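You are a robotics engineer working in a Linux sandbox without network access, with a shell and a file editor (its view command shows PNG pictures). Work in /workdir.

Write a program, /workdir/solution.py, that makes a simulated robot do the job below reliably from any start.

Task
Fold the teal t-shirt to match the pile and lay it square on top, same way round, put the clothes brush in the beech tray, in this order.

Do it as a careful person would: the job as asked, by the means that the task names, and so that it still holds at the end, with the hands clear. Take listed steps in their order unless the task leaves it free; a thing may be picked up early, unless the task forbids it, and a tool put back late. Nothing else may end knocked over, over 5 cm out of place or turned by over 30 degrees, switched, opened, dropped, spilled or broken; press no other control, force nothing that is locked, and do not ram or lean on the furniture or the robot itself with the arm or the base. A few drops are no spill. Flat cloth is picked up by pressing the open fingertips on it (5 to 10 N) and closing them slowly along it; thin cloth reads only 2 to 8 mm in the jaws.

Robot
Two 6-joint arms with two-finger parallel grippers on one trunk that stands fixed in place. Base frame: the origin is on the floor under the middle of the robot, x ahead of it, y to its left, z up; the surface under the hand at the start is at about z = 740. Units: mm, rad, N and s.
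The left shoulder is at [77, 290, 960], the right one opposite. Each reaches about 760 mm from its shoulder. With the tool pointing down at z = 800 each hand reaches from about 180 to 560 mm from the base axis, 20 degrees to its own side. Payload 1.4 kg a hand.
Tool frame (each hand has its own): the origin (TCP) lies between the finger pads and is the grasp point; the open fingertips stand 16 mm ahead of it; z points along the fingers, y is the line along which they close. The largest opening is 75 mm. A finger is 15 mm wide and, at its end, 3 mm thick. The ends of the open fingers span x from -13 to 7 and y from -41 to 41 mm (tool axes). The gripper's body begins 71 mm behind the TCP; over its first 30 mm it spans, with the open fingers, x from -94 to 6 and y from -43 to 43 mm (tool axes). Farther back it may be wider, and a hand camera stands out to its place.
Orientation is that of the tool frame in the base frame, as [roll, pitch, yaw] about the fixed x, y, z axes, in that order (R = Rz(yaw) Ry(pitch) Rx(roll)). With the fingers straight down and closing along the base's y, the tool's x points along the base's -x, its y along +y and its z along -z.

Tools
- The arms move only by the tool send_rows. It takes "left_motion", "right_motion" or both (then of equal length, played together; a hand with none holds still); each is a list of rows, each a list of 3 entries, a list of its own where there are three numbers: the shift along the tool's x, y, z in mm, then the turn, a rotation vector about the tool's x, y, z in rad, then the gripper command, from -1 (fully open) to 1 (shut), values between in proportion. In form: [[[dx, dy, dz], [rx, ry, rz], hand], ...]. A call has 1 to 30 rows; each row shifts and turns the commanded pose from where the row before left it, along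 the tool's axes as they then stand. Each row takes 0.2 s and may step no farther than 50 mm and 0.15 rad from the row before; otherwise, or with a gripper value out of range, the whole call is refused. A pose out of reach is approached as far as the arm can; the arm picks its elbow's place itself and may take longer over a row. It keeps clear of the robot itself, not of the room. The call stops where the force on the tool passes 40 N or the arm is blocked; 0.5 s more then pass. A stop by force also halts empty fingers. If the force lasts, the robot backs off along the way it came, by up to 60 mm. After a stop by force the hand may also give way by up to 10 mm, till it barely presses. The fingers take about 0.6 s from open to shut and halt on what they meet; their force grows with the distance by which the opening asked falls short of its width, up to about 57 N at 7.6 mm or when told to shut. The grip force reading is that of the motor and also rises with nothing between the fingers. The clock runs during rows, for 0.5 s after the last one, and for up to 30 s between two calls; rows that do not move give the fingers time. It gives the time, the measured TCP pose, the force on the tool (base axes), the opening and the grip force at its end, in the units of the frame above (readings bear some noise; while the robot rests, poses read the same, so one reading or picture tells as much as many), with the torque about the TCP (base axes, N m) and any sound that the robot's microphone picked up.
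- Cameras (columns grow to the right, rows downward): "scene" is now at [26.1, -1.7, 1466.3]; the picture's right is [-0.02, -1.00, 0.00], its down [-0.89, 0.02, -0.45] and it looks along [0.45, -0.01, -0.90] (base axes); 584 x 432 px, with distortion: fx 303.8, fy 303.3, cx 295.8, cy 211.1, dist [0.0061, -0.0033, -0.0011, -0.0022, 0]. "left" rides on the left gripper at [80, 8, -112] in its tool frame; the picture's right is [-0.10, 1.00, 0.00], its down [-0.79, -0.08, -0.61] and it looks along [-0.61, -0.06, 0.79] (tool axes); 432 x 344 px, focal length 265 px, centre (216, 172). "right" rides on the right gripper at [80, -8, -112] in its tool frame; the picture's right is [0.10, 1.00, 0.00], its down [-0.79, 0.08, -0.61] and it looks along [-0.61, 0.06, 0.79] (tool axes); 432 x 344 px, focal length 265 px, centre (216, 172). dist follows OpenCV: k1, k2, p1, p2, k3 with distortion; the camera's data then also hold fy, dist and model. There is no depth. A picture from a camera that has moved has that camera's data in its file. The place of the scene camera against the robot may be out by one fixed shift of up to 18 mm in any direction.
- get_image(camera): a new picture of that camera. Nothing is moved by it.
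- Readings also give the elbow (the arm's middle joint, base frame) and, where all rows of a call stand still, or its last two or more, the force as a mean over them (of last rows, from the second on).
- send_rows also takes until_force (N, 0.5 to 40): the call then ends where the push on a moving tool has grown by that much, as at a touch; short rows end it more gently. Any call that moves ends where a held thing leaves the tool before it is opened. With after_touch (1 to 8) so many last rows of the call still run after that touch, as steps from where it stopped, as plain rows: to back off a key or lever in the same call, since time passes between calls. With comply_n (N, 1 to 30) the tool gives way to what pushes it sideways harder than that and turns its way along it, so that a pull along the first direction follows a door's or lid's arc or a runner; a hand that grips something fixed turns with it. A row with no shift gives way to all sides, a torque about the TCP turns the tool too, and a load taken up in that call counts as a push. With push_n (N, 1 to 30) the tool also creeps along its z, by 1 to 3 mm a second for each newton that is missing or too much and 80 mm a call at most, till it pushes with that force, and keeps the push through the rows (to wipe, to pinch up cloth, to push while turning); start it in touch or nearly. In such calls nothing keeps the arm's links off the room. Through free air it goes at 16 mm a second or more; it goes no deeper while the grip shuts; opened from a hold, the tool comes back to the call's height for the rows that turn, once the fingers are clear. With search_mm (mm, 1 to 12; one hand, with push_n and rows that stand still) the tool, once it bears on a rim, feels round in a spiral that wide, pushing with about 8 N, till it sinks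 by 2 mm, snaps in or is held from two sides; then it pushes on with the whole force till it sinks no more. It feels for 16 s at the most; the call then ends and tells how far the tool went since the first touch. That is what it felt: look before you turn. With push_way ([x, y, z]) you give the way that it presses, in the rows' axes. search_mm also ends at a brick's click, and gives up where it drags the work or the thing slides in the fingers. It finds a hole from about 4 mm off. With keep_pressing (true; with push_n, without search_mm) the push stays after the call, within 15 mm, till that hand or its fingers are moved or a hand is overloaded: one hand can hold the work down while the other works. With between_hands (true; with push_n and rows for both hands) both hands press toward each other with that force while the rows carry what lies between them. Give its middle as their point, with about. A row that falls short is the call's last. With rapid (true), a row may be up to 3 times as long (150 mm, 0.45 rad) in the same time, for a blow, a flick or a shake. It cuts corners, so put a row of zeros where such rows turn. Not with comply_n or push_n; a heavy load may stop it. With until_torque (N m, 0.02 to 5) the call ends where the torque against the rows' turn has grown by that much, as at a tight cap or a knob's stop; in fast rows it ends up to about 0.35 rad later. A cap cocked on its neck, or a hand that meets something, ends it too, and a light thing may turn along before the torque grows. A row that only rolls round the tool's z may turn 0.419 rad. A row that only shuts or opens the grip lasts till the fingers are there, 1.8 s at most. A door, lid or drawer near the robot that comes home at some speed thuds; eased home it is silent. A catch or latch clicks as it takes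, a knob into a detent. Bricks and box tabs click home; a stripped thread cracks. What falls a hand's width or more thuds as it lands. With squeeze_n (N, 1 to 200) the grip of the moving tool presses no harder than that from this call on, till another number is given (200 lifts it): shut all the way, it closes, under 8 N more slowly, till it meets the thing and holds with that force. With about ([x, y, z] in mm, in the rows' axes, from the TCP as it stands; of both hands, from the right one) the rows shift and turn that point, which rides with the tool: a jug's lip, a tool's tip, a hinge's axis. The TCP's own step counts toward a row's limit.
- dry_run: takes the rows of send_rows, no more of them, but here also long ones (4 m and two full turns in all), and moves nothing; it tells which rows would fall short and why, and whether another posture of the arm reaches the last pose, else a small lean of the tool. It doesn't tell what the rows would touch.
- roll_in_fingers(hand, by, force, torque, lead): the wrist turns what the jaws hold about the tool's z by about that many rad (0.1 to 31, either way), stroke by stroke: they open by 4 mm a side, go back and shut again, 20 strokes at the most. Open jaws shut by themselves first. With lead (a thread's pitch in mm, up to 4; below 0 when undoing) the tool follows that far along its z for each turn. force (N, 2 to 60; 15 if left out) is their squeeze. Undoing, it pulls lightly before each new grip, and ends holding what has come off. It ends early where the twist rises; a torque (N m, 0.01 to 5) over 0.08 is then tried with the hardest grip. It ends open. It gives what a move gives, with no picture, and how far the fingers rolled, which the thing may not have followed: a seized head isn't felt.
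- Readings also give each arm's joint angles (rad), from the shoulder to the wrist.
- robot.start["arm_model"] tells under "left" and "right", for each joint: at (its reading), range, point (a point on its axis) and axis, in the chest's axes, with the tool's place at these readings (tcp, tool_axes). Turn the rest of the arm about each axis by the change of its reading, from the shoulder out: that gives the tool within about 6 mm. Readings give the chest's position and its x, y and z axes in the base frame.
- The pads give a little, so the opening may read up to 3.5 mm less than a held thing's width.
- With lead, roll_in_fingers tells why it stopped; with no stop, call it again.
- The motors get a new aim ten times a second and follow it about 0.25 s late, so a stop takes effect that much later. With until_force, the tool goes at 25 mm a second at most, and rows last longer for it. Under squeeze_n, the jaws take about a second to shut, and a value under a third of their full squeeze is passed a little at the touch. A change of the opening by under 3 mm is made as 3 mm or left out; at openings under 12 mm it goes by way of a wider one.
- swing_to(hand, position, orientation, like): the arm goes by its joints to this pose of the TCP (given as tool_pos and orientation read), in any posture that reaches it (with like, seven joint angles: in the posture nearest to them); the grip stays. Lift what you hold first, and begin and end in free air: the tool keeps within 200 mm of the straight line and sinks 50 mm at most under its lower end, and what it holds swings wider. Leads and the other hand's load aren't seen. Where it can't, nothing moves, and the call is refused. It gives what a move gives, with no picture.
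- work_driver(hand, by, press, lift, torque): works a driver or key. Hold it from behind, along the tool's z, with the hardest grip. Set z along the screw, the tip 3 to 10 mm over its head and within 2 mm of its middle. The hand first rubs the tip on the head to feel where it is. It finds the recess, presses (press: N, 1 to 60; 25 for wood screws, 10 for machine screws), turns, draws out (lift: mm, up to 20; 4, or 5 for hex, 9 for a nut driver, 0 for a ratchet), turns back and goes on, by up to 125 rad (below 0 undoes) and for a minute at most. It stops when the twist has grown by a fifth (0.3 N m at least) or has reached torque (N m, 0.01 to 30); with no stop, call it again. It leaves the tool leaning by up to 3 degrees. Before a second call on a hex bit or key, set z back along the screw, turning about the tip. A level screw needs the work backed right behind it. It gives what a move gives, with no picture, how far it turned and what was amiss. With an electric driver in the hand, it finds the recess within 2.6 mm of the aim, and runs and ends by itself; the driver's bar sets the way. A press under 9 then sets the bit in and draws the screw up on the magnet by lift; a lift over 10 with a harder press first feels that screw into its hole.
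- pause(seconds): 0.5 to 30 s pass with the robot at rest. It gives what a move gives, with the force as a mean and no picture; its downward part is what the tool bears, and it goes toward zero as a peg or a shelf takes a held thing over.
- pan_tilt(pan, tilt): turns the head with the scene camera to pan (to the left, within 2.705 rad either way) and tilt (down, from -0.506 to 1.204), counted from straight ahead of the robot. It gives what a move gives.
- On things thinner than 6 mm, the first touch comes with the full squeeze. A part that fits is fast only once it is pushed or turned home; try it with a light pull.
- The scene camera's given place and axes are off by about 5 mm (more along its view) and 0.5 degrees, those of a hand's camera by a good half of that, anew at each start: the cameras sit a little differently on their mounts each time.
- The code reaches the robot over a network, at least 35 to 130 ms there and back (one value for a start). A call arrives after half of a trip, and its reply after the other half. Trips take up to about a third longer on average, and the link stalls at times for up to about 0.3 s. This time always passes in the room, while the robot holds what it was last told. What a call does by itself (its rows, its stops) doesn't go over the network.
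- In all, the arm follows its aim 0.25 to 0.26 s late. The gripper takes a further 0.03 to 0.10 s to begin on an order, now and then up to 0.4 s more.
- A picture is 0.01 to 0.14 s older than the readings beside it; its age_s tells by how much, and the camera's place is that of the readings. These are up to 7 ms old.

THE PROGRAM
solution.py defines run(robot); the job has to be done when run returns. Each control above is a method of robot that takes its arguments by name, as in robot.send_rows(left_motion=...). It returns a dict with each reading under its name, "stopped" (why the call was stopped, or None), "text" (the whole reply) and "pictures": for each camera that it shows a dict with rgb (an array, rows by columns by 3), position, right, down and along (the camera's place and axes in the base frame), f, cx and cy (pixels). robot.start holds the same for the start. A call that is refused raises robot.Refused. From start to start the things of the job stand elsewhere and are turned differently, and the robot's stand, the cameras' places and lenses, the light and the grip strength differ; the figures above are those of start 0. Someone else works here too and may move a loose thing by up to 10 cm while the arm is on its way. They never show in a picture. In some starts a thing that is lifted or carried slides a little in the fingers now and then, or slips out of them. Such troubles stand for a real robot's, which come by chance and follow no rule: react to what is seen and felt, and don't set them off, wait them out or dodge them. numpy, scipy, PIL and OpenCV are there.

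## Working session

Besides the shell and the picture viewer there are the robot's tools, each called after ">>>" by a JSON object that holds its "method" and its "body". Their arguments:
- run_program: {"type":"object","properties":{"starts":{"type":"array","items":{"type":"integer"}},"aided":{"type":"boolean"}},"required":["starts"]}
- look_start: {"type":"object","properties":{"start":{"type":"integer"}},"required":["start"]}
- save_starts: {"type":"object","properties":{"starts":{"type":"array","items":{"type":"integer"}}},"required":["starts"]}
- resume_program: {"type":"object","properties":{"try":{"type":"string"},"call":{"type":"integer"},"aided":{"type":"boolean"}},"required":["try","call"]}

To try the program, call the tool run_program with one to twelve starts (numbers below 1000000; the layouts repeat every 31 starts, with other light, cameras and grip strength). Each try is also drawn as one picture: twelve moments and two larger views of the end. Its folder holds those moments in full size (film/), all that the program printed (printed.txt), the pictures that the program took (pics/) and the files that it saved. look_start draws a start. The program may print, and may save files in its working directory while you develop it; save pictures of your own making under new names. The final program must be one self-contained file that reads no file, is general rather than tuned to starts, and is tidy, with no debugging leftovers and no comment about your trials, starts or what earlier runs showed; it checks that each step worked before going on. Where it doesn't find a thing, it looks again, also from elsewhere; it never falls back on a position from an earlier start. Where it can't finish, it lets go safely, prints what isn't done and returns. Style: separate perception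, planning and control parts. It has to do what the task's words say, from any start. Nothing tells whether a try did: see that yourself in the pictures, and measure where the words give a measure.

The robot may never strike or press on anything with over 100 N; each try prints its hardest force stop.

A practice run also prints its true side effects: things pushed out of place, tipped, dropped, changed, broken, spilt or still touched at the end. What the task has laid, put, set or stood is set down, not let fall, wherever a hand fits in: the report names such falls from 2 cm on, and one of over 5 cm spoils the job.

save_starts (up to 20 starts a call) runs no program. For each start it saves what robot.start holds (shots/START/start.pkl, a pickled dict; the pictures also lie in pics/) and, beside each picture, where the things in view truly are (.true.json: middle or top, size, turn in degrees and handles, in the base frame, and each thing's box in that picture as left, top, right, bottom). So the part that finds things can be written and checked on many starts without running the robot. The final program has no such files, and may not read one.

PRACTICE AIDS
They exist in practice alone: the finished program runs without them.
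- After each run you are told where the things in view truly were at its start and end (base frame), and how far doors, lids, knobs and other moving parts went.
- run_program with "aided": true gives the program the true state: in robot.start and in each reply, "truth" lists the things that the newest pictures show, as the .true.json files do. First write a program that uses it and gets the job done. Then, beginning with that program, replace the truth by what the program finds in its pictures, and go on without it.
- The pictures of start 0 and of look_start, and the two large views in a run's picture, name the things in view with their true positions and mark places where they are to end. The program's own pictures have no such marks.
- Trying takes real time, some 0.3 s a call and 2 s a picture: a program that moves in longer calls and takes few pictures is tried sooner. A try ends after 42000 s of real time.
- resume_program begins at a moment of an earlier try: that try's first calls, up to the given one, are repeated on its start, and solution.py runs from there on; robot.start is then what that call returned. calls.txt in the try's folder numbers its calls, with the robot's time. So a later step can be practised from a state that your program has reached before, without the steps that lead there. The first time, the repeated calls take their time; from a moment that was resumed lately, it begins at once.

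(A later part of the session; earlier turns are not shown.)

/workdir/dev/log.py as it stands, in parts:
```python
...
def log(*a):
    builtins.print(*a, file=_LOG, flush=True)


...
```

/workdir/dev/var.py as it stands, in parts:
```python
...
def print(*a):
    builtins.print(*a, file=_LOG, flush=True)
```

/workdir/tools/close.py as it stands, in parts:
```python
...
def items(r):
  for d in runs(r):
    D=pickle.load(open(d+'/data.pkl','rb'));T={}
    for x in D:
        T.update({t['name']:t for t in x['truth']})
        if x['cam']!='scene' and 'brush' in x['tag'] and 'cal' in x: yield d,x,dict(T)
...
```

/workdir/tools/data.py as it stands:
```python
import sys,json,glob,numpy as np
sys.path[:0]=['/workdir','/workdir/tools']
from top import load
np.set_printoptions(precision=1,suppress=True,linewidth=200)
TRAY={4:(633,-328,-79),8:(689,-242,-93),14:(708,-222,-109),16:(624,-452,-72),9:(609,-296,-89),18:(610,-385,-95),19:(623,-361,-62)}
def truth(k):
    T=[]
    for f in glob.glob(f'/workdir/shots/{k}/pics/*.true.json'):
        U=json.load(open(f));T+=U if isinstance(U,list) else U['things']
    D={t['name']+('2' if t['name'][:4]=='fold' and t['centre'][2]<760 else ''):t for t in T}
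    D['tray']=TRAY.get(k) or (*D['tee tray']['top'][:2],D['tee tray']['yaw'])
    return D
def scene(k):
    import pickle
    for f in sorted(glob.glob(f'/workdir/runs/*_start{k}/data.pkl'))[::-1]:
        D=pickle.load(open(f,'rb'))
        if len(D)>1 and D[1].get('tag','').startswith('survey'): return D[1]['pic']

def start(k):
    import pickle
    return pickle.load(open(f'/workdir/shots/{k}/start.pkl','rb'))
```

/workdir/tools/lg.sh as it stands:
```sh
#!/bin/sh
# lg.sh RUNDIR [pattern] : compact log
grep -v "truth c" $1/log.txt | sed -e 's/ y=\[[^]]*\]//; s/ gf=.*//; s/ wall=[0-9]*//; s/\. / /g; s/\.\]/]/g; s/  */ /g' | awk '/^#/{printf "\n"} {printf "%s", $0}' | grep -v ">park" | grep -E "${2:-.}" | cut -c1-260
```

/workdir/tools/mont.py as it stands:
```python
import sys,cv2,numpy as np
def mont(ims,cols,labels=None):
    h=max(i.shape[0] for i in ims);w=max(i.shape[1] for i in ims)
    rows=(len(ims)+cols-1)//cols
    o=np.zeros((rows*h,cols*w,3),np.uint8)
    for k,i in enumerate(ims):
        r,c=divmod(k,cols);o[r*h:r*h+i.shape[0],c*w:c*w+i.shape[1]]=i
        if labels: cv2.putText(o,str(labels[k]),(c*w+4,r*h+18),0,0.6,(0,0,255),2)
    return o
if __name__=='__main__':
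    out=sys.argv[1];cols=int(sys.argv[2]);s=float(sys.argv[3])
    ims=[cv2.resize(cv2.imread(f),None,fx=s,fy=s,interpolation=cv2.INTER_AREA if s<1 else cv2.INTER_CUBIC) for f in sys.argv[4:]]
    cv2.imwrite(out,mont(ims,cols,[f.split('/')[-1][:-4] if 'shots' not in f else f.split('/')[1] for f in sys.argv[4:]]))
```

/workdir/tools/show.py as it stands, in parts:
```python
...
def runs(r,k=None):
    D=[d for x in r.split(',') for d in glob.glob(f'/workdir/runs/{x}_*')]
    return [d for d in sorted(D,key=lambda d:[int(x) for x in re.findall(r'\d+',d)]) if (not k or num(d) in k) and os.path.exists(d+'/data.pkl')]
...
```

```bash
cd /workdir && grep -B4 TEXT runs/047_start40/log.txt | cut -c1-260 | head -80; grep -B3 TEXT runs/047_start41/log.txt runs/047_start5/log.txt -h | cut -c1-260
```

```text
    r tip=[ 294. -343.  743.] err=[-7. -5. -3.] rot=3 z=[-0.06  0.14 -0.99] y=[ 0.98  0.2  -0.03] F=[-2. -5.  1.] op=56.5 gf=0
#84 fetch_pile t=149.6 wall=1059 stopped in row 4 (left hand): the held thing left the tool; the commanded pose is now the measured one
    l tip=[277. -58. 747.] err=[-3.  1.  0.] rot=2 z=[ 0.17 -0.5  -0.85] y=[ 0.95  0.32 -0.  ] F=[-0.  0.  0.] op=56.4 gf=0
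    r tip=[ 346. -328.  741.] err=[-10. -12.  -6.] rot=3 z=[-0.07  0.11 -0.99] y=[ 0.93  0.36 -0.03] F=[-0. -1.  2.] op=56.3 gf=0
   TEXT ['stopped in row 4 (left hand): the held thing left the tool; the commanded pose is now the measured one']
--
    r tip=[ 355. -322.  747.] err=[-1. -5. -0.] rot=2 z=[-0.06  0.14 -0.99] y=[ 0.93  0.37 -0.01] F=[-0. -4.  1.] op=56.4 gf=0
#86 fetch_pile t=153.6 wall=1096 stopped in row 5 (left hand): the held thing left the tool; the commanded pose is now the measured one
    l tip=[289. -46. 747.] err=[-0.  5.  1.] rot=1 z=[ 0.31 -0.42 -0.85] y=[0.82 0.57 0.01] F=[0. 1. 3.] op=55.9 gf=0
    r tip=[ 425. -295.  741.] err=[  2. -11.  -4.] rot=3 z=[-0.08  0.09 -0.99] y=[ 0.81  0.58 -0.02] F=[-1. -0.  2.] op=56.3 gf=0
   TEXT ['stopped in row 5 (left hand): the held thing left the tool; the commanded pose is now the measured one']
--
#122 return_pile>push_pile t=245.9 wall=3219 
    r tip=[ 277. -214.  756.] err=[12.  7. 16.] rot=3 z=[ 0.03 -0.3  -0.95] y=[-1.   -0.01 -0.03] F=[2. 4. 5.] op=75.0 gf=0
#123 return_pile>push_pile t=247.3 wall=3258 
    r tip=[ 263. -256.  756.] err=[21. 35. 15.] rot=6 z=[ 0.1  -0.26 -0.96] y=[-0.98 -0.17 -0.05] F=[0. 6. 9.] op=74.6 gf=0
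   TEXT ["right hand out of reach, approached as far as the arm can: row 4 (row 4: the arm would meet the robot's body; short by 3.0 mm and 0.017 rad)"]
--
   SEEN pile Box(np.array([279., -376]), 11.1, (234, 204))
   NOTE plan_arcs [[-24.0, -0.0]]
#127 return_pile>push_pile t=259.1 wall=3524 
    r tip=[ 234. -244.  820.] err=[-20. -12.  69.] rot=6 z=[-0.03 -0.35 -0.94] y=[-0.96 -0.24  0.12] F=[-0. -1.  1.] op=75.0 gf=0
   TEXT ["right hand out of reach, approached as far as the arm can: row 21 (row 21: the arm would meet the robot's body; short by 21.0 mm and 0.0 rad)"]
#128 return_pile>push_pile>feel_table t=259.9 wall=3541 
    r tip=[ 234. -244.  820.] err=[-20. -12.  82.] rot=6 z=[-0.03 -0.35 -0.94] y=[-0.96 -0.24  0.12] F=[0. 0. 1.] op=75.0 gf=0
   TEXT ["right hand out of reach, approached as far as the arm can: row 1 (row 1: the arm would meet the robot's body; short by 5.0 mm and 0.0 rad)"]
--
   SEEN pile Box(np.array([279., -376]), 11.0, (234, 204))
   NOTE plan_arcs [[-24.0, -0.0]]
#132 return_pile>push_pile t=270.8 wall=3762 
    r tip=[ 247. -228.  819.] err=[-7.  4. 68.] rot=1 z=[ 0.05 -0.31 -0.95] y=[-0.97 -0.26  0.03] F=[0. 2. 2.] op=75.0 gf=0
   TEXT ["right hand out of reach, approached as far as the arm can: row 21 (row 21: the arm would meet the robot's body; short by 18.0 mm and 0.0 rad)"]
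#133 return_pile>push_pile>feel_table t=271.5 wall=3777 
    r tip=[ 248. -228.  819.] err=[-7.  4. 81.] rot=1 z=[ 0.05 -0.31 -0.95] y=[-0.97 -0.26  0.03] F=[0. 0. 2.] op=75.0 gf=0
   TEXT ["right hand out of reach, approached as far as the arm can: row 1 (row 1: the arm would meet the robot's body; short by 5.0 mm and 0.0 rad)"]
    r tip=[ 280. -132.  744.] err=[ -3. -12.   5.] rot=2 z=[-0.08 -0.33 -0.94] y=[-0.99  0.16  0.02] F=[-0.  2. -0.] op=74.9 gf=0
#103 return_pile>push_pile t=228.5 wall=2949 
    r tip=[ 246. -189.  742.] err=[ 3. -3.  4.] rot=4 z=[ 0.01 -0.34 -0.94] y=[-1.   -0.09  0.02] F=[1. 2. 1.] op=74.9 gf=0
   TEXT ["right hand out of reach, approached as far as the arm can: row 5 (row 5: the arm would meet the robot's body; short by 9.0 mm and 0.017 rad)"]
#104 return_pile>push_pile t=229.3 wall=2951 
    r tip=[ 245. -191.  742.] err=[  3. -18.   3.] rot=4 z=[ 0.01 -0.35 -0.94] y=[-1.   -0.09  0.03] F=[1. 1. 1.] op=74.9 gf=0
   TEXT ["right hand out of reach, approached as far as the arm can: row 1 (row 1: the arm would meet the robot's body; short by 7.0 mm and 0.052 rad)"]
#105 return_pile>push_pile t=230.1 wall=2952 
    r tip=[ 245. -190.  742.] err=[   5.  -44. -118.] rot=4 z=[ 0.01 -0.35 -0.94] y=[-1.   -0.09  0.03] F=[2. 1. 2.] op=74.9 gf=0
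   TEXT ["right hand out of reach, approached as far as the arm can: row 1 (row 1: the arm would meet the robot's body; short by 12.0 mm and 0.017 rad)"]
--
#72 fetch_pile t=138.8 wall=993 stopped in row 1 (left hand): the held thing left the tool; the commanded pose is now the measured one
    l tip=[317. -54. 749.] err=[31. -0.  5.] rot=12 z=[ 0.24 -0.48 -0.84] y=[0.92 0.39 0.04] F=[0. 2. 2.] op=55.8 gf=0
    r tip=[ 375. -319.  744.] err=[-44. -32.  -1.] rot=12 z=[-0.11  0.12 -0.99] y=[ 0.92  0.38 -0.06] F=[-1. -1. -1.] op=55.8 gf=0
   TEXT ['stopped in row 1 (left hand): the held thing left the tool; the commanded pose is now the measured one']
```

View /workdir/runs/047_start47/film.png

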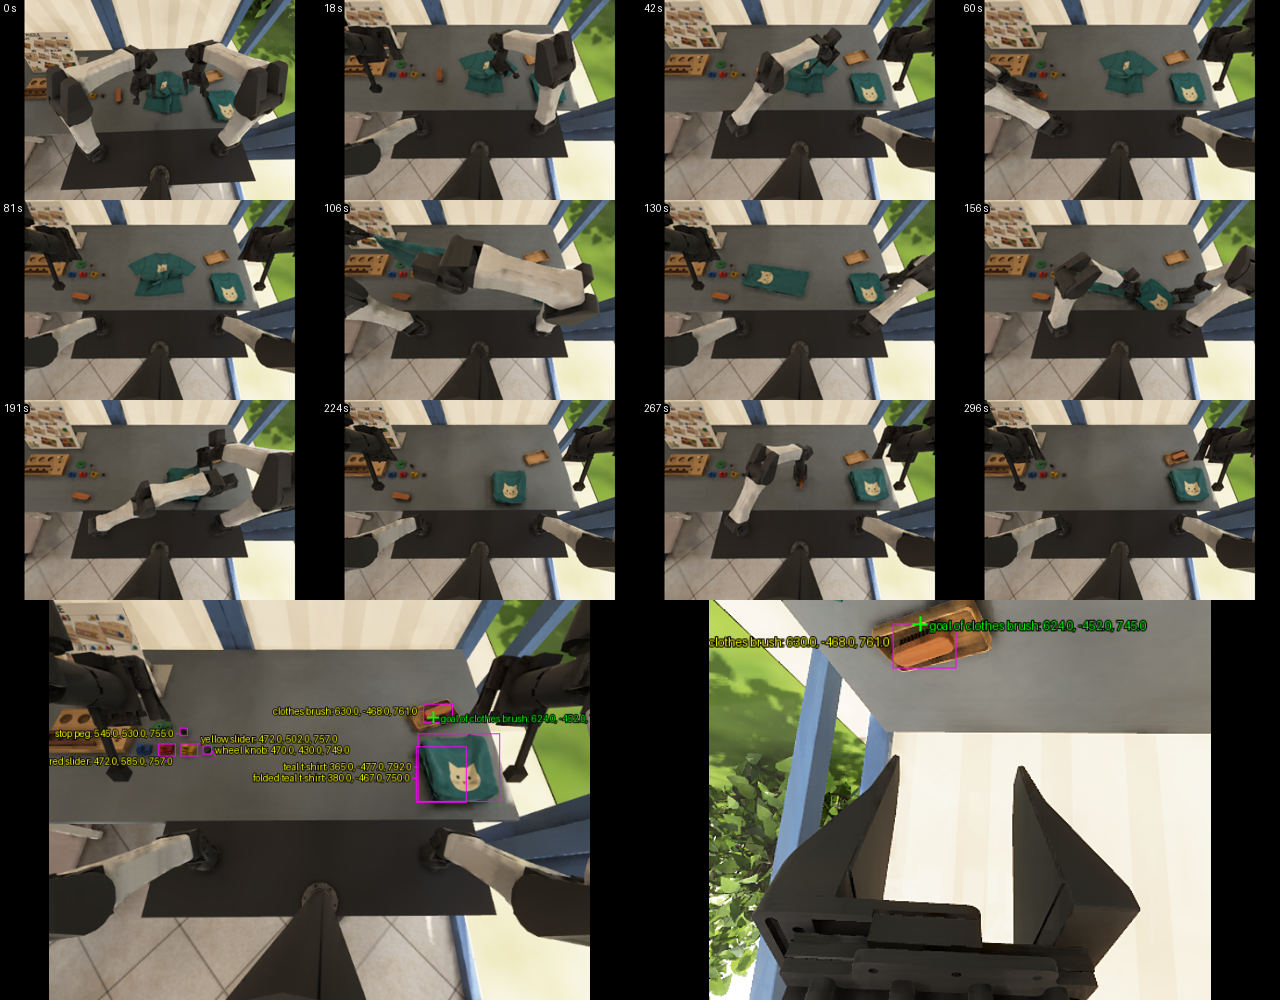

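```bash
cd /workdir && sh tools/lg.sh runs/047_start40 2>/dev/null | grep -n -A200 "return_pile" | cut -c1-200 | head -90
```

```text
97:#106 return_pile t=215.3  l tip=[252 -63 750] err=[-2 -1 -2] rot=0 z=[ 0.05 -0.62 -0.78] F=[-2 1 2] op=0.0 r tip=[ 452 -274 756] err=[-5 5 -0] rot=2 z=[-0.22 0.08 -0.97] F=[ 5 -0 -0] op=0.0
98:#107 return_pile>feel_table t=216.9  l tip=[251 -62 746] err=[-4 0 8] rot=1 z=[ 0.03 -0.62 -0.78] F=[-3 7 12] op=0.0 r tip=[ 453 -274 741] err=[-4 5 3] rot=2 z=[-0.22 0.08 -0.97] F=[-0 -1 5] op=0.0
99:#108 return_pile t=218.2  l tip=[268 -68 747] err=[-2 -2 1] rot=1 z=[ 0.04 -0.62 -0.78] F=[-4 2 2] op=0.0 r tip=[ 438 -272 743] err=[-3 3 -1] rot=1 z=[-0.21 0.07 -0.98] F=[ 1 -1 -1] op=0.0
100:#109 return_pile t=219.9  l tip=[279 -55 748] err=[ 6 -5 4] rot=2 z=[ 0.06 -0.63 -0.77] F=[ 1 -2 -3] op=0.0 r tip=[ 345 -303 746] err=[-11 5 2] rot=2 z=[-0.2 0.14 -0.97] F=[ 4 -1 -2] op=0.0
101:#110 return_pile t=221.5  l tip=[323 -54 749] err=[ 6 -8 6] rot=3 z=[ 0.07 -0.64 -0.76] F=[-2 3 1] op=0.0 r tip=[ 282 -305 746] err=[-13 10 3] rot=3 z=[-0.15 0.21 -0.97] F=[ 2 1 -1] op=0.0
102:#111 return_pile t=223.0  l tip=[360 -67 747] err=[-6 -6 7] rot=2 z=[ 0.02 -0.64 -0.77] F=[-5 5 4] op=0.0 r tip=[ 238 -290 747] err=[-7 12 6] rot=3 z=[-0.06 0.24 -0.97] F=[ 2 -1 -1] op=0.0
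103:#112 return_pile t=225.2  l tip=[358 -35 856] err=[-4 1 -1] rot=1 z=[ 0.04 -0.62 -0.78] F=[ 0 -1 -1] op=0.0 r tip=[ 248 -320 865] err=[-2 6 4] rot=2 z=[-0.04 0.23 -0.97] F=[ 0 -0 -2] op=0.0
104:#114 pic scene return_pile>see_pile truth folded [322.0, -182.0, 771.0] 4.0 truth folded [331.0, -176.0, 750.0] 4.0 SEEN pile Box(np.array([317., -188]), 3.6, (234, 204)) NOTE plan_arcs [[-106.0, 
105:#115 return_pile>push_pile t=234.7  r tip=[336 -34 761] err=[-5 6 10] rot=2 z=[ 0 -0.28 -0.96] F=[0 0 1] op=75.0
106:#116 return_pile>push_pile>feel_table t=236.1  r tip=[335 -35 747] err=[-6 6 9] rot=2 z=[-0 -0.28 -0.96] F=[0 0 2] op=75.0
107:#117 return_pile>push_pile t=237.8  r tip=[338 -74 757] err=[-5 -4 8] rot=2 z=[-0.01 -0.31 -0.95] F=[ 2 4 -1] op=75.0
108:#118 return_pile>push_pile t=239.2  r tip=[ 355 -114 759] err=[-3 8 16] rot=1 z=[-0.03 -0.28 -0.96] F=[3 6 2] op=75.0
109:#119 return_pile>push_pile t=240.8  r tip=[ 367 -178 761] err=[-0 11 20] rot=2 z=[-0.08 -0.27 -0.96] F=[1 5 5] op=75.0
110:#120 return_pile>push_pile t=242.0  r tip=[ 367 -175 760] err=[-4 1 20] rot=1 z=[-0.09 -0.29 -0.95] F=[-3 -4 3] op=74.9
111:#121 return_pile>push_pile t=244.6  r tip=[ 304 -168 757] err=[ 9 3 17] rot=3 z=[-0.03 -0.3 -0.95] F=[3 4 4] op=75.0
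112:#122 return_pile>push_pile t=245.9  r tip=[ 277 -214 756] err=[12 7 16] rot=3 z=[ 0.03 -0.3 -0.95] F=[2 4 5] op=75.0
113:#123 return_pile>push_pile t=247.3  r tip=[ 263 -256 756] err=[21 35 15] rot=6 z=[ 0.1 -0.26 -0.96] F=[0 6 9] op=74.6 TEXT ["right hand out of reach, approached as far as the arm can: row 4 (row 4
114:#124 return_pile>push_pile t=249.1  r tip=[ 249 -272 854] err=[-14 -16 -6] rot=5 z=[-0.06 -0.35 -0.94] F=[-0 -1 -2] op=75.0
115:#126 pic scene return_pile>push_pile>see_pile truth folded [285.0, -374.0, 771.0] 9.0 truth folded [291.0, -352.0, 750.0] 11.0 SEEN pile Box(np.array([279., -376]), 11.1, (234, 204)) NOTE plan_arc
116:#127 return_pile>push_pile t=259.1  r tip=[ 234 -244 820] err=[-20 -12 69] rot=6 z=[-0.03 -0.35 -0.94] F=[-0 -1 1] op=75.0 TEXT ["right hand out of reach, approached as far as the arm can: row 21 
117:#128 return_pile>push_pile>feel_table t=259.9  r tip=[ 234 -244 820] err=[-20 -12 82] rot=6 z=[-0.03 -0.35 -0.94] F=[0 0 1] op=75.0 TEXT ["right hand out of reach, approached as far as the arm can
118:#129 return_pile>push_pile t=261.1  r tip=[ 233 -245 858] err=[-1 -2 -2] rot=0 z=[-0 -0.27 -0.96] F=[2 1 0] op=75.0
119:#131 pic scene return_pile>push_pile>see_pile truth folded [285.0, -374.0, 771.0] 9.0 truth folded [291.0, -352.0, 750.0] 11.0 SEEN pile Box(np.array([279., -376]), 11.0, (234, 204)) NOTE plan_arc
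120:#132 return_pile>push_pile t=270.8  r tip=[ 247 -228 819] err=[-7 4 68] rot=1 z=[ 0.05 -0.31 -0.95] F=[0 2 2] op=75.0 TEXT ["right hand out of reach, approached as far as the arm can: row 21 (row 
121:#133 return_pile>push_pile>feel_table t=271.5  r tip=[ 248 -228 819] err=[-7 4 81] rot=1 z=[ 0.05 -0.31 -0.95] F=[0 0 2] op=75.0 TEXT ["right hand out of reach, approached as far as the arm can: r
122:#134 return_pile>push_pile t=272.7  r tip=[ 248 -228 858] err=[ 1 0 -2] rot=0 z=[ 0.06 -0.3 -0.95] F=[-0 -0 -2] op=75.0
123:#136 pic scene return_pile>push_pile>see_pile truth folded [285.0, -374.0, 771.0] 9.0 truth folded [291.0, -352.0, 750.0] 11.0 SEEN pile Box(np.array([279., -376]), 10.5, (234, 204)) NOTE plan_arc
124:#137 return_pile>push_pile t=283.4  r tip=[ 251 -234 748] err=[-2 -2 -3] rot=1 z=[ 0.05 -0.31 -0.95] F=[-0 -0 2] op=75.0
125:#138 return_pile>push_pile>feel_table t=284.7  r tip=[ 251 -234 741] err=[-1 -1 3] rot=1 z=[ 0.06 -0.31 -0.95] F=[-4 3 10] op=74.6
126:#139 return_pile>push_pile t=286.3  r tip=[ 257 -267 743] err=[-1 -5 0] rot=1 z=[ 0.05 -0.32 -0.95] F=[-1 0 -0] op=75.0
127:#140 return_pile>push_pile t=287.3  r tip=[ 260 -291 743] err=[-2 -5 0] rot=1 z=[ 0.05 -0.32 -0.95] F=[ 1 2 -2] op=75.0
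128:#141 return_pile>push_pile t=288.4  r tip=[ 264 -273 744] err=[ 4 -1 2] rot=1 z=[ 0.08 -0.3 -0.95] F=[-1 -2 -0] op=75.0
129:#142 return_pile>push_pile t=290.0  r tip=[ 256 -247 862] err=[ 2 -1 2] rot=1 z=[ 0.07 -0.31 -0.95] F=[-1 -1 -2] op=75.0
130:#144 pic scene return_pile>push_pile>see_pile truth folded [293.0, -408.0, 771.0] 7.0 truth folded [301.0, -386.0, 750.0] 10.0 SEEN pile Box(np.array([287., -409]), 10.1, (234, 204)) NOTE find_bru
131-#145 put_brush_in_tray>shift_brush>grasp_brush t=298.0  l tip=[280 528 816] err=[-1 -5 -6] rot=1 z=[ 0.01 -0.02 -1 ] F=[-3 -4 0] op=75.0
132-#146 pic left put_brush_in_tray>shift_brush>grasp_brush NOTE find_brush Box(np.array([282., 531]), 80.5, (118, 43))
133-#147 put_brush_in_tray>shift_brush>grasp_brush>lower t=300.5  l tip=[281 527 746] err=[-1 -4 -6] rot=1 z=[ 0.01 -0.02 -1 ] F=[1 0 1] op=75.0
134-#148 put_brush_in_tray>shift_brush>grasp_brush t=302.2  l tip=[280 527 745] err=[-2 -4 -7] rot=1 z=[ 0 -0.02 -1 ] F=[-2 -1 2] op=39.4
135-#149 put_brush_in_tray>shift_brush t=304.6  l tip=[313 376 780] err=[-1 -4 -5] rot=1 z=[-0 -0.02 -1 ] F=[ 2 0 -1] op=39.4
136-#150 put_brush_in_tray>shift_brush t=307.0  l tip=[354 187 781] err=[-3 -3 -4] rot=1 z=[-0.02 -0.01 -1 ] F=[-3 0 0] op=39.4
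137-#151 put_brush_in_tray>shift_brush t=309.4  l tip=[398 -1 784] err=[-2 -1 -1] rot=1 z=[-0.01 -0.01 -1 ] F=[-5 4 -0] op=39.4
138-#152 put_brush_in_tray>shift_brush>lower t=310.9  l tip=[400 -3 746] err=[-0 -3 1] rot=1 z=[-0.01 -0.02 -1 ] F=[-1 2 1] op=39.4
139-#153 put_brush_in_tray>shift_brush>let_go t=313.3  l tip=[400 -2 814] err=[-0 -2 -1] rot=1 z=[-0.02 -0.01 -1 ] F=[-3 2 -1] op=57.4
140-#155 pic scene put_brush_in_tray truth folded [293.0, -408.0, 771.0] 7.0 truth folded [301.0, -386.0, 750.0] 10.0 NOTE find_brush Box(np.array([402., -2]), 0.1, (118, 43)) SEEN brush Box(np.array(
141-#156 put_brush_in_tray>shift_brush>grasp_brush t=319.6  r tip=[403 -0 823] err=[1 2 1] rot=1 z=[ 0.01 -0.01 -1 ] F=[-4 -4 -0] op=75.0
142-#157 pic right put_brush_in_tray>shift_brush>grasp_brush NOTE find_brush Box(np.array([399., -2]), 0.5, (118, 43))
143-#158 put_brush_in_tray>shift_brush>grasp_brush>lower t=322.1  r tip=[398 -3 750] err=[-1 -1 -2] rot=1 z=[ 0.01 -0.01 -1 ] F=[-4 -3 1] op=75.0
144-#159 put_brush_in_tray>shift_brush>grasp_brush t=324.2  r tip=[399 -3 750] err=[-1 -1 -2] rot=1 z=[ 0.01 -0.01 -1 ] F=[-2 -1 2] op=39.4
145-#160 put_brush_in_tray>shift_brush t=327.1  r tip=[ 500 -142 788] err=[ 2 -1 -2] rot=1 z=[ 0.01 -0.01 -1 ] F=[ 1 -0 -1] op=39.4
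146-#161 put_brush_in_tray>shift_brush t=329.5  r tip=[ 609 -295 787] err=[-1 1 -5] rot=2 z=[ 0.14 -0 -0.99] F=[ 2 0 -1] op=39.4
147-#162 pic right put_brush_in_tray>shift_brush NOTE follow_tray Box(np.array([605., -296]), -88.3, (191, 102))
148-#163 put_brush_in_tray>shift_brush t=330.4  r tip=[ 605 -296 782] err=[-0 -0 -3] rot=2 z=[ 0.12 -0 -0.99] F=[-7 -1 -1] op=39.4
149-#164 put_brush_in_tray>shift_brush>lower t=331.8  r tip=[ 609 -295 763] err=[4 0 9] rot=3 z=[ 0.12 -0 -0.99] F=[-6 -1 2] op=39.4
150-#165 put_brush_in_tray>shift_brush>let_go t=334.0  r tip=[ 604 -296 828] err=[ 2 -0 5] rot=3 z=[ 0.15 0 -0.99] F=[ 6 1 -1] op=56.5
151-#167 pic scene put_brush_in_tray truth folded [293.0, -408.0, 771.0] 7.0 truth folded [301.0, -386.0, 750.0] 10.0 NOTE find_brush Box(np.array([619., -285]), -90.4, (118, 43)) SEEN brush Box(np.ar
```

```bash
cd /workdir && cat tools/skim.py; python3 tools/skim.py 047 | cut -c1-220; python3 tools/rep.py 044 | grep -v berth; python3 tools/show.py 047 berth -s 0.72
```

```text
"""skim.py RUNS [starts]: per low move: touch height, heights of the groups (upward force), shear of bottom box against top after it"""
import sys;sys.path.insert(0,'/workdir/tools')
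from show import *
for d in runs(sys.argv[1],[int(k) for k in sys.argv[2:]]):
    L=open(d+'/log.txt').read();Z={};out=[]
    for blk in L.split('\n#'):
        head=blk.split('\n')[0]
        if not re.search('fetch_pile|return_pile',head): continue
        for h,p,f in re.findall(r'    (\w) tip=\[(.*?)\] .*F=\[(.*?)\]',blk):
            z=float(p.split()[2]);f=float(f.split()[2])
            if z<765: Z.setdefault(h,[]).append(('[%.0f]' if 'feel' in head else '%.0f'+'*'*(f>4))%(z-740))
        T=[Box(np.array(eval(c)[:2]),float(y),0) for c,y in re.findall(r'truth folded +(\[.*\]) (\S+)',blk)]
        if 'pic scene' in head and Z:
            out.append(' '.join(h+':'+' '.join(z[1:]) for h,z in Z.items())+(' => %.0f %.0f %.0f'%(*T[0].local(T[1].middle),wrap(T[1].heading-T[0].heading)) if len(T)==2 else ''));Z={}
    print(num(d),' | '.join(out))
5 r:[3] 2 6 4 4 => -2 3 -5 | l:[7] 10 9 10 9 10 r:[2] 6 6 5 4 4 => 4 4 -4 | l:[7] 8 9 8 9 7 r:[1] 3 3 4 5 5 => 5 2 0 | r:[4] 7 7 6 5 10 => 7 4 0
11 r:[3] 2 4 6 8 => -0 1 -3 | l:[7] 8 10 9 9 r:[1] 2 2 3 3 => 4 -0 -4 | l:[6] 7 7 8 8 8 r:[1] 3 3 3 4 5 => -0 1 0 | r:[2] 4 4 3 8 => 3 4 0
14 r:[3] 2 5 6 6 => -1 2 -4 | l:[9] 14 11 10 9 r:[1] 5 3 3 3 => 5 0 -4 | l:[6] 8 8 9 8 8 r:[1] 2 3 5 5 6 => 11 12 5 | r:[2] 3 3 10 3 2 4 => 11 11 5
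37 r:[3] 2 5 3 6 8 => -4 2 -3 | l:[6] 12 8 8 9 r:[1] 4 2 3 3 => 7 2 -3 | l:[6] 8 8 8 6 6 r:[0] 1 3 4 4 6 => 13 2 1 | r:[1] 3 3 3 8 3 2 2 2 => 12 1 1
39 r:[2] 0 3 4 5 => 0 3 -3 | l:[9] 11 11 10 10 r:[1] 2 2 3 4 => 5 1 -4 | l:[7] 8 7 8 8 9 r:[1] 1 2 4 5 5 => 4 1 0 | r:[3] 6 5 5 10 => 5 1 -1
40 r:[4] 3 4 7 10 4 3 4 4 => -3 3 -3 | l:[7] 10 8 7 9 7 8 r:[2] 4 3 1 7 1 4 => 5 0 -3 | l:[6] 7 8 9 7 r:[1] 3 6 6 7 => 9 5 0 | r:[7] 17 19 21* 20 17 16* 16* => 9 21 2 | r:[1] 3 3 4 => 11 21 3
41 r:[3] 2 5 5 5 => -3 1 -3 | l:[7] 11 10 10 10 r:[1] 3 3 3 3 => 5 4 -4 | l:[7] 8 9 8 8 8 r:[1] 2 2 3 4 6 => 8 3 0 | r:[2] 3 3 12 4 2 2 2 => 9 3 0
46 r:[3] 3 6 8 6 3 5 5 6 => -2 2 -3 | l:[5] 6 6 6 8 r:[1] 6 4 2 3 => 6 5 -4 | l:[4] 4* 6 4 4 4 r:[1] 2 3 4 5 6 => 8 6 3 | r:[4] 6 6 6 9 5 5 6 7 => 12 9 2
47 r:[4] 3 4 6 5 11 2 3 4 5 11 => -4 3 -3 | l:[6] 8 7 6 6 r:[1] 3 3 1 4 => 5 1 -4 | l:[3] 4* 5 5 5* 6 r:[0] 1 2 3 3 6 => 5 5 1 | r:[3] 5 5 7 5 9 5 4 5 6 5 => 8 6 0
48 r:[2] 1 3 4 5 => -1 2 -4 | l:[7] 10 10 9 9 r:[2] 5 5 4 4 => 4 1 -4 | l:[6] 7 8 10 7 8 r:[2] 3 4 5 6 6 => 5 4 1 | r:[4] 6 6 13 6 5 8 => 6 6 0
50 r:[4] 3 7 5 6 13 3 3 4 5 9 => -3 4 -3 | l:[6] 7 8 8 10 r:[1] 5 3 3 3 => 7 4 -3 | l:[6] 9 7 8 6 6 r:[1] 4 4 4 6 5 => 13 3 2 | r:[4] 5 5 5 6 9 5 4 4 5 8 => 16 2 1
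124 r:[5] 3 5 8 9 3 6 6 7 => -3 4 -3 | l:[8] 11 9 9 11 r:[1] 4 2 2 2 => 6 5 -4 | l:[7] 9 8 10 7 7 r:[1] 2 2 3 5 5 => 6 3 0 | r:[2] 3 2 3 8 4 2 1 3 => 7 2 0
2: r2.9 l2.9 l2.2 r2.9 l4.6 | strip 83 105 94 83 gap 21 | top L117 R91 a85,104 fold L101 R81 a-126,-117 neck 107 11 hem 77 79 z43
3: r5.0 l2.2 l6.4 r3.1 | strip 104 89 104 99 gap 27 | top L99 R113 a101,96 fold L97 R85 a-116,-118 neck 109 -4 hem 97 99 z37
5: r4.7 l2.7 l2.3 r5.5 l5.5 | strip 98 97 101 95 gap 23 | top L102 R108 a99,106 fold L88 R95 a-120,-116 neck 113 -7 hem 90 90 z38
7: r5.0 l2.5 l5.7 r3.1 | strip 106 83 94 88 gap 25 | top L107 R98 a102,109 fold L92 R90 a-130,-110 neck 115 5 hem 83 85 z44
11: r1.8 r3.0 l2.7 l2.1 r4.2 l5.4 | strip 106 82 112 98 gap 21 | top L109 R113 a112,123 fold L91 R106 a-103,-90 neck 125 -5 hem 108 109 z38
13: r2.9 l2.9 l2.2 r4.0 l4.7 | strip 98 89 96 76 gap 19 | top L92 R113 a115,111 fold L102 R87 a-106,-111 neck 123 -20 hem 88 92 z38
14: r3.4 l2.2 l3.8 r2.9 | strip 99 89 101 102 gap 28 | top L106 R108 a99,103 fold L94 R87 a-116,-118 neck 112 -5 hem 93 92 z37
42: r4.8 l1.9 l5.1 r4.2 | strip 92 92 102 97 gap 24 | top L97 R104 a107,104 fold L100 R84 a-105,-111 neck 114 -11 hem 105 102 z41
45: r3.3 l2.5 l4.6 r4.0 | strip 107 83 105 98 gap 27 | top L87 R115 a104,94 fold L92 R96 a-125,-113 neck 106 -23 hem 94 93 z43
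93: r3.2 l2.7 l5.2 r3.8 | strip 88 91 92 111 gap 34 | top L96 R101 a105,104 fold L99 R86 a-111,-118 neck 112 -5 hem 89 79 z41
124: r3.1 l2.8 l3.9 r3.1 | strip 102 89 92 92 gap 25 | top L101 R100 a108,126 fold L85 R102 a-105,-79 neck 125 -3 hem 108 124 z43
155: r3.0 l2.7 l3.3 r3.0 | strip 106 82 97 82 gap 27 | top L95 R108 a108,105 fold L97 R82 a-117,-112 neck 115 -6 hem 89 94 z39
```

View /workdir/v/a.png

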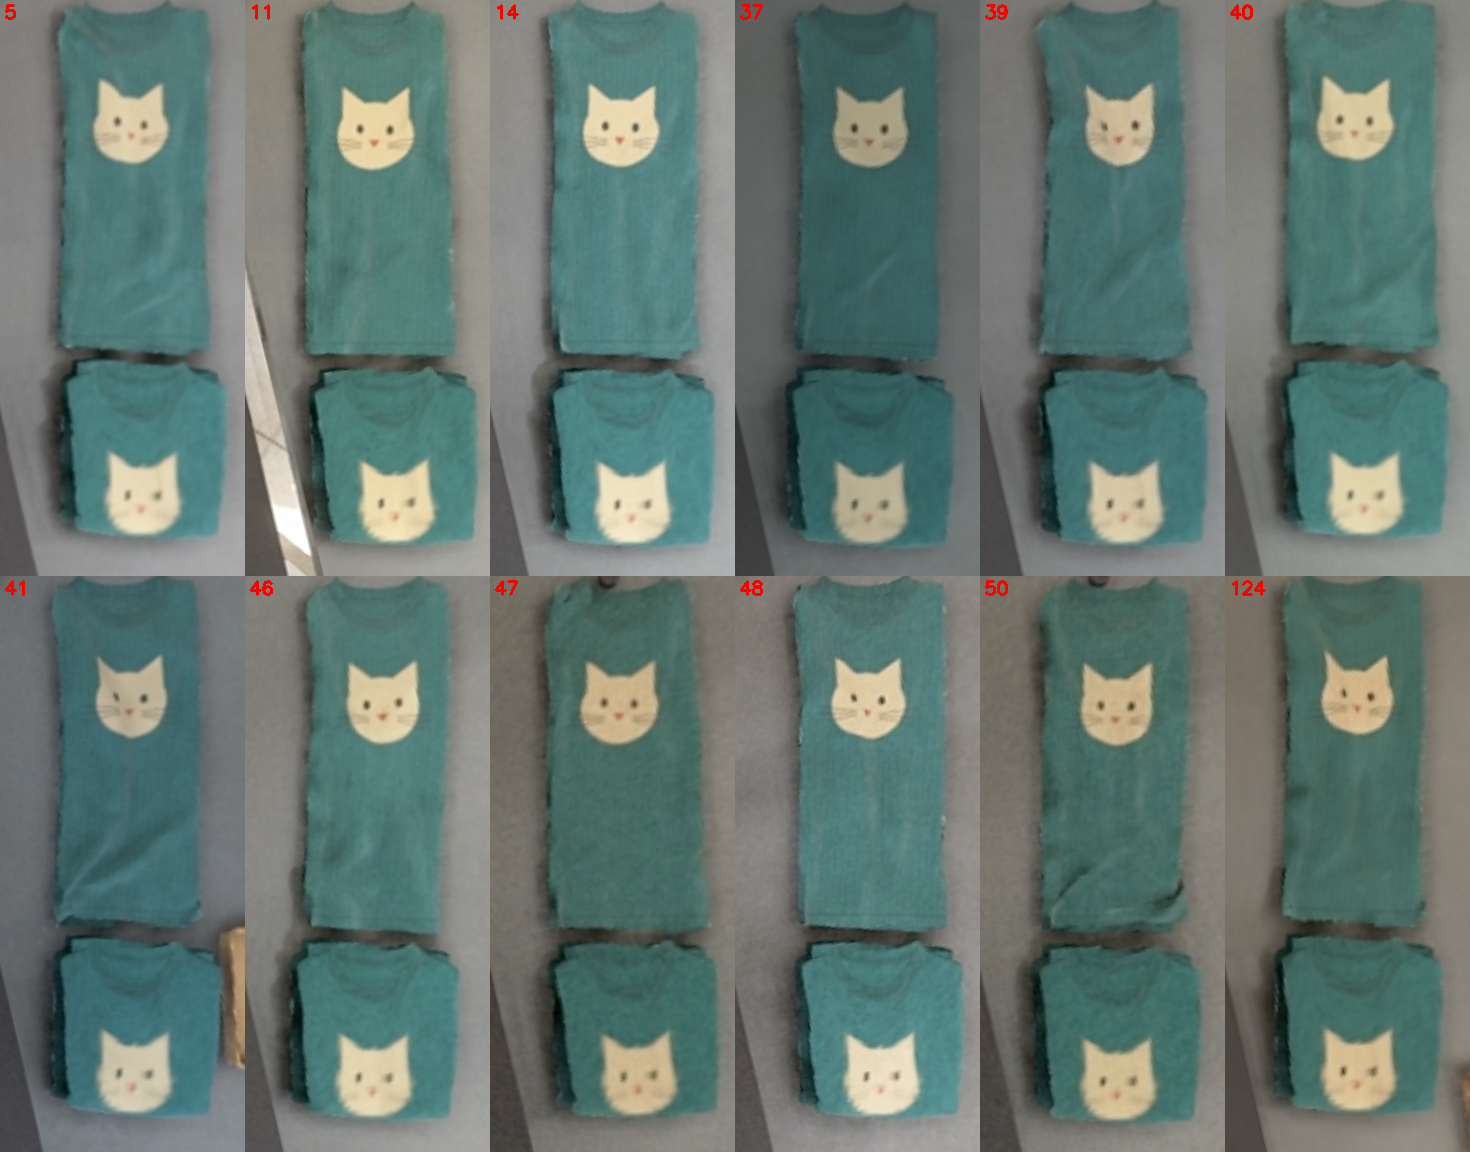

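```bash
cd /workdir
cat > tools/park.py <<'E'
"""park.py RUNS : error of each hand at every park, and the stops between them"""
import sys;sys.path.insert(0,'/workdir/tools')
from show import *
for d in runs(sys.argv[1],[int(k) for k in sys.argv[2:]]):
    L=open(d+'/log.txt').read();out=[]
    if 'TEXT' not in L and len(sys.argv)<3: continue
    for blk in L.split('\n#'):
        head=blk.split('\n')[0]
        if 'stopped' in head: out.append('<<'+re.search(r'row \d+ \(\w+',head).group(0)+' of %s>>'%head.split()[1][-10:])
        elif 'TEXT' in blk: out.append('<<reach %s>>'%re.search(r'TEXT ..(\w)',blk).group(1))
        if 'park' in head:
            out.append(' '.join(h+':'+','.join('%d'%float(v) for v in e.split())+'/'+r for h,e,r in re.findall(r'    (\w) tip=.* err=\[(.*?)\] rot=(\d+)',blk))+' |')
    print(d[-12:],' '.join(out[4:]))
E
python3 tools/park.py 042,044,047
```

```text
/042_start14 l:-1,-1,2/1 r:-2,-1,2/1 | r:0,0,3/1 | l:-1,-1,1/0 r:-2,0,2/1 | l:-1,1,2/1 r:0,-1,4/1 | l:0,-3,2/1 r:-1,-1,2/0 | <<reach r>> <<reach r>> r:-3,1,8/2 | l:-1,-1,1/1 | r:-4,1,6/2 |
/042_start16 l:-3,-1,-1/1 | l:-1,0,1/1 | l:-1,-1,1/1 r:0,-2,-4/1 | l:-1,0,0/1 r:-3,-2,-4/0 | r:-2,-1,-7/1 | l:-1,-1,0/1 r:-2,-1,-5/1 | l:2,2,-1/1 r:-2,-1,-8/1 | l:-1,-2,2/1 r:-2,-2,-6/1 | l:-1,-1,3/1 r:-1,-1,-5/1 | r:-3,-1,-8/1 | l:1,1,-1/1 | r:-2,-2,-9/1 |
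s/047_start5 l:-1,0,1/0 r:-1,-3,5/1 | r:0,-1,4/1 | <<row 1 (left of fetch_pile>> l:0,1,-1/0 r:-1,-2,0/1 | l:-1,2,2/0 r:-1,-3,3/1 | l:-2,0,1/1 r:-1,-2,3/1 | r:-4,-2,-1/1 | l:-2,1,-4/0 | r:-3,-1,-3/1 |
/047_start40 l:-1,2,3/1 | l:-2,1,0/1 r:-2,0,3/1 | r:-1,-1,0/1 | <<row 4 (left of fetch_pile>> <<row 5 (left of fetch_pile>> l:-2,4,-4/1 r:-1,-3,4/1 | l:-1,3,-4/1 r:-1,-4,4/1 | l:-2,-2,-5/1 r:-1,-2,4/1 | <<reach r>> r:2,-4,-7/5 | <<reach r>> <<reach r>> r:-3,0,-1/1 | <<reach r>> <<reach r>> r:-2,2,1/1 | r:-1,2,2/1 | l:-3,2,-5/1 | r:-1,3,-2/1 |
/047_start41 l:-1,1,1/1 r:-3,-1,1/1 | r:0,-2,-2/0 | l:-1,0,-1/0 r:-2,-1,1/0 | l:-3,0,1/0 r:1,0,0/1 | l:0,-1,0/0 r:0,0,0/0 | <<reach r>> <<reach r>> <<reach r>> r:1,-2,-1/1 | l:-2,0,-2/1 | r:2,-1,-3/1 |
```

```bash
cd /workdir && cat > tools/hover.py <<'E'
import sys;sys.path.insert(0,'/workdir/tools')
from show import *
R={}
S=[]
for d in runs(sys.argv[1]):
    B=open(d+'/log.txt').read().split('\n#')
    g=lambda blk:{h:(np.array(p.split(),float),np.array(e.split(),float),np.array(f.split(),float),float(o)) for h,p,e,f,o in re.findall(r'    (\w) tip=\[(.*?)\] err=\[(.*?)\] .*F=\[(.*?)\] op=(\S+)',blk)}
    for a,b in zip(B,B[1:]):
        ha,hb=a.split('\n')[0].split()[1],b.split('\n')[0].split()[1]
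        if ha.endswith('pinch') and hb.endswith('pinch') and 'PINCH' in b:
            A,Bb=g(a),g(b)
            for h in A: R.setdefault((ha[:9],h),[]).append((A[h][1][2],Bb[h][0][2]-740,Bb[h][2][2],Bb[h][3]))
        if hb.endswith('feel_table'):
            A,Bb=g(a),g(b)
            for h in A:
                if A[h][1][2]<30: R.setdefault((ha,h),[]).append((A[h][1][2],Bb[h][0][2]-740,Bb[h][2][2],0))
for k,v in R.items():
    v=np.array(v);print(k,len(v),'hover err mean %.1f sd %.1f min %.0f max %.0f'%(v[:,0].mean(),v[:,0].std(),v[:,0].min(),v[:,0].max()),'| z %.1f sd %.1f'%(v[:,1].mean(),v[:,1].std()),'F %.1f sd %.1f'%(v[:,2].mean(),v[:,2].std()),'op %.1f sd %.1f'%(v[:,3].mean(),v[:,3].std()),np.round(np.corrcoef(v.T)[0,1:],2) )
E
python3 tools/hover.py 042,044,047 2>/dev/null
```

```text
('fold_side', 'r') 38 hover err mean 1.2 sd 2.2 min -2 max 6 | z 4.9 sd 1.4 F 4.6 sd 1.0 op 3.7 sd 1.1 [ 0.1  0.1 -0.2]
('fold_side', 'l') 36 hover err mean 2.4 sd 2.4 min -1 max 8 | z 6.7 sd 2.1 F 4.2 sd 1.1 op 2.7 sd 0.6 [ 0.  -0.1  0.2]
('fetch_pile>push_pile', 'r') 36 hover err mean -0.4 sd 1.5 min -7 max 2 | z 3.4 sd 0.9 F 5.6 sd 1.8 op 0.0 sd 0.0 [ 0.1 -0.6  nan]
('fetch_pile', 'l') 37 hover err mean -1.7 sd 1.4 min -5 max 1 | z 7.4 sd 1.3 F 7.0 sd 1.9 op 0.0 sd 0.0 [ 0.2 -0.5  nan]
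('fetch_pile', 'r') 37 hover err mean -1.9 sd 1.8 min -9 max -0 | z 1.1 sd 0.6 F 8.2 sd 1.8 op 0.0 sd 0.0 [ 0.4 -0.5  nan]
('fold_onto', 'l') 41 hover err mean -1.9 sd 1.3 min -5 max 1 | z 5.4 sd 2.0 F -0.1 sd 1.4 op 4.2 sd 1.4 [ 0.  -0.2 -0.1]
('fold_onto', 'r') 36 hover err mean 2.3 sd 3.4 min -3 max 16 | z 10.3 sd 1.5 F 4.4 sd 1.1 op 3.6 sd 0.7 [ 0.3 -0.4 -0.2]
('return_pile', 'l') 36 hover err mean -2.1 sd 1.3 min -4 max 1 | z 6.3 sd 1.4 F 11.5 sd 2.0 op 0.0 sd 0.0 [ 0.3 -0.4  nan]
('return_pile', 'r') 36 hover err mean -5.5 sd 2.2 min -14 max -0 | z 0.8 sd 0.6 F 3.7 sd 1.0 op 0.0 sd 0.0 [ 0.3 -0.   nan]
('return_pile>push_pile', 'r') 40 hover err mean 0.1 sd 2.3 min -5 max 10 | z 2.5 sd 1.2 F 3.7 sd 1.5 op 0.0 sd 0.0 [ 0.6 -0.5  nan]
```

```bash
cd /workdir && cp -r src dev/src_047 && cat tools/ed.py && python3 - <<'E'
import sys;sys.path.insert(0,'tools')
from ed import *
import inspect
print(inspect.signature(sub))
E
```

```text
def sub(f,a,b):
    f='/workdir/'+f;s=open(f).read();assert s.count(a)==1,(f,s.count(a),a);open(f,'w').write(s.replace(a,b))
def cut(f,a,z,b):
    """replace from the start of a up to (not including) z"""
    f='/workdir/'+f;s=open(f).read();assert s.count(a)==1,(f,s.count(a),a);i=s.index(a);j=s.index(z,i+1) if z else len(s);open(f,'w').write(s[:i]+b+s[j:])
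(f, a, b)
```

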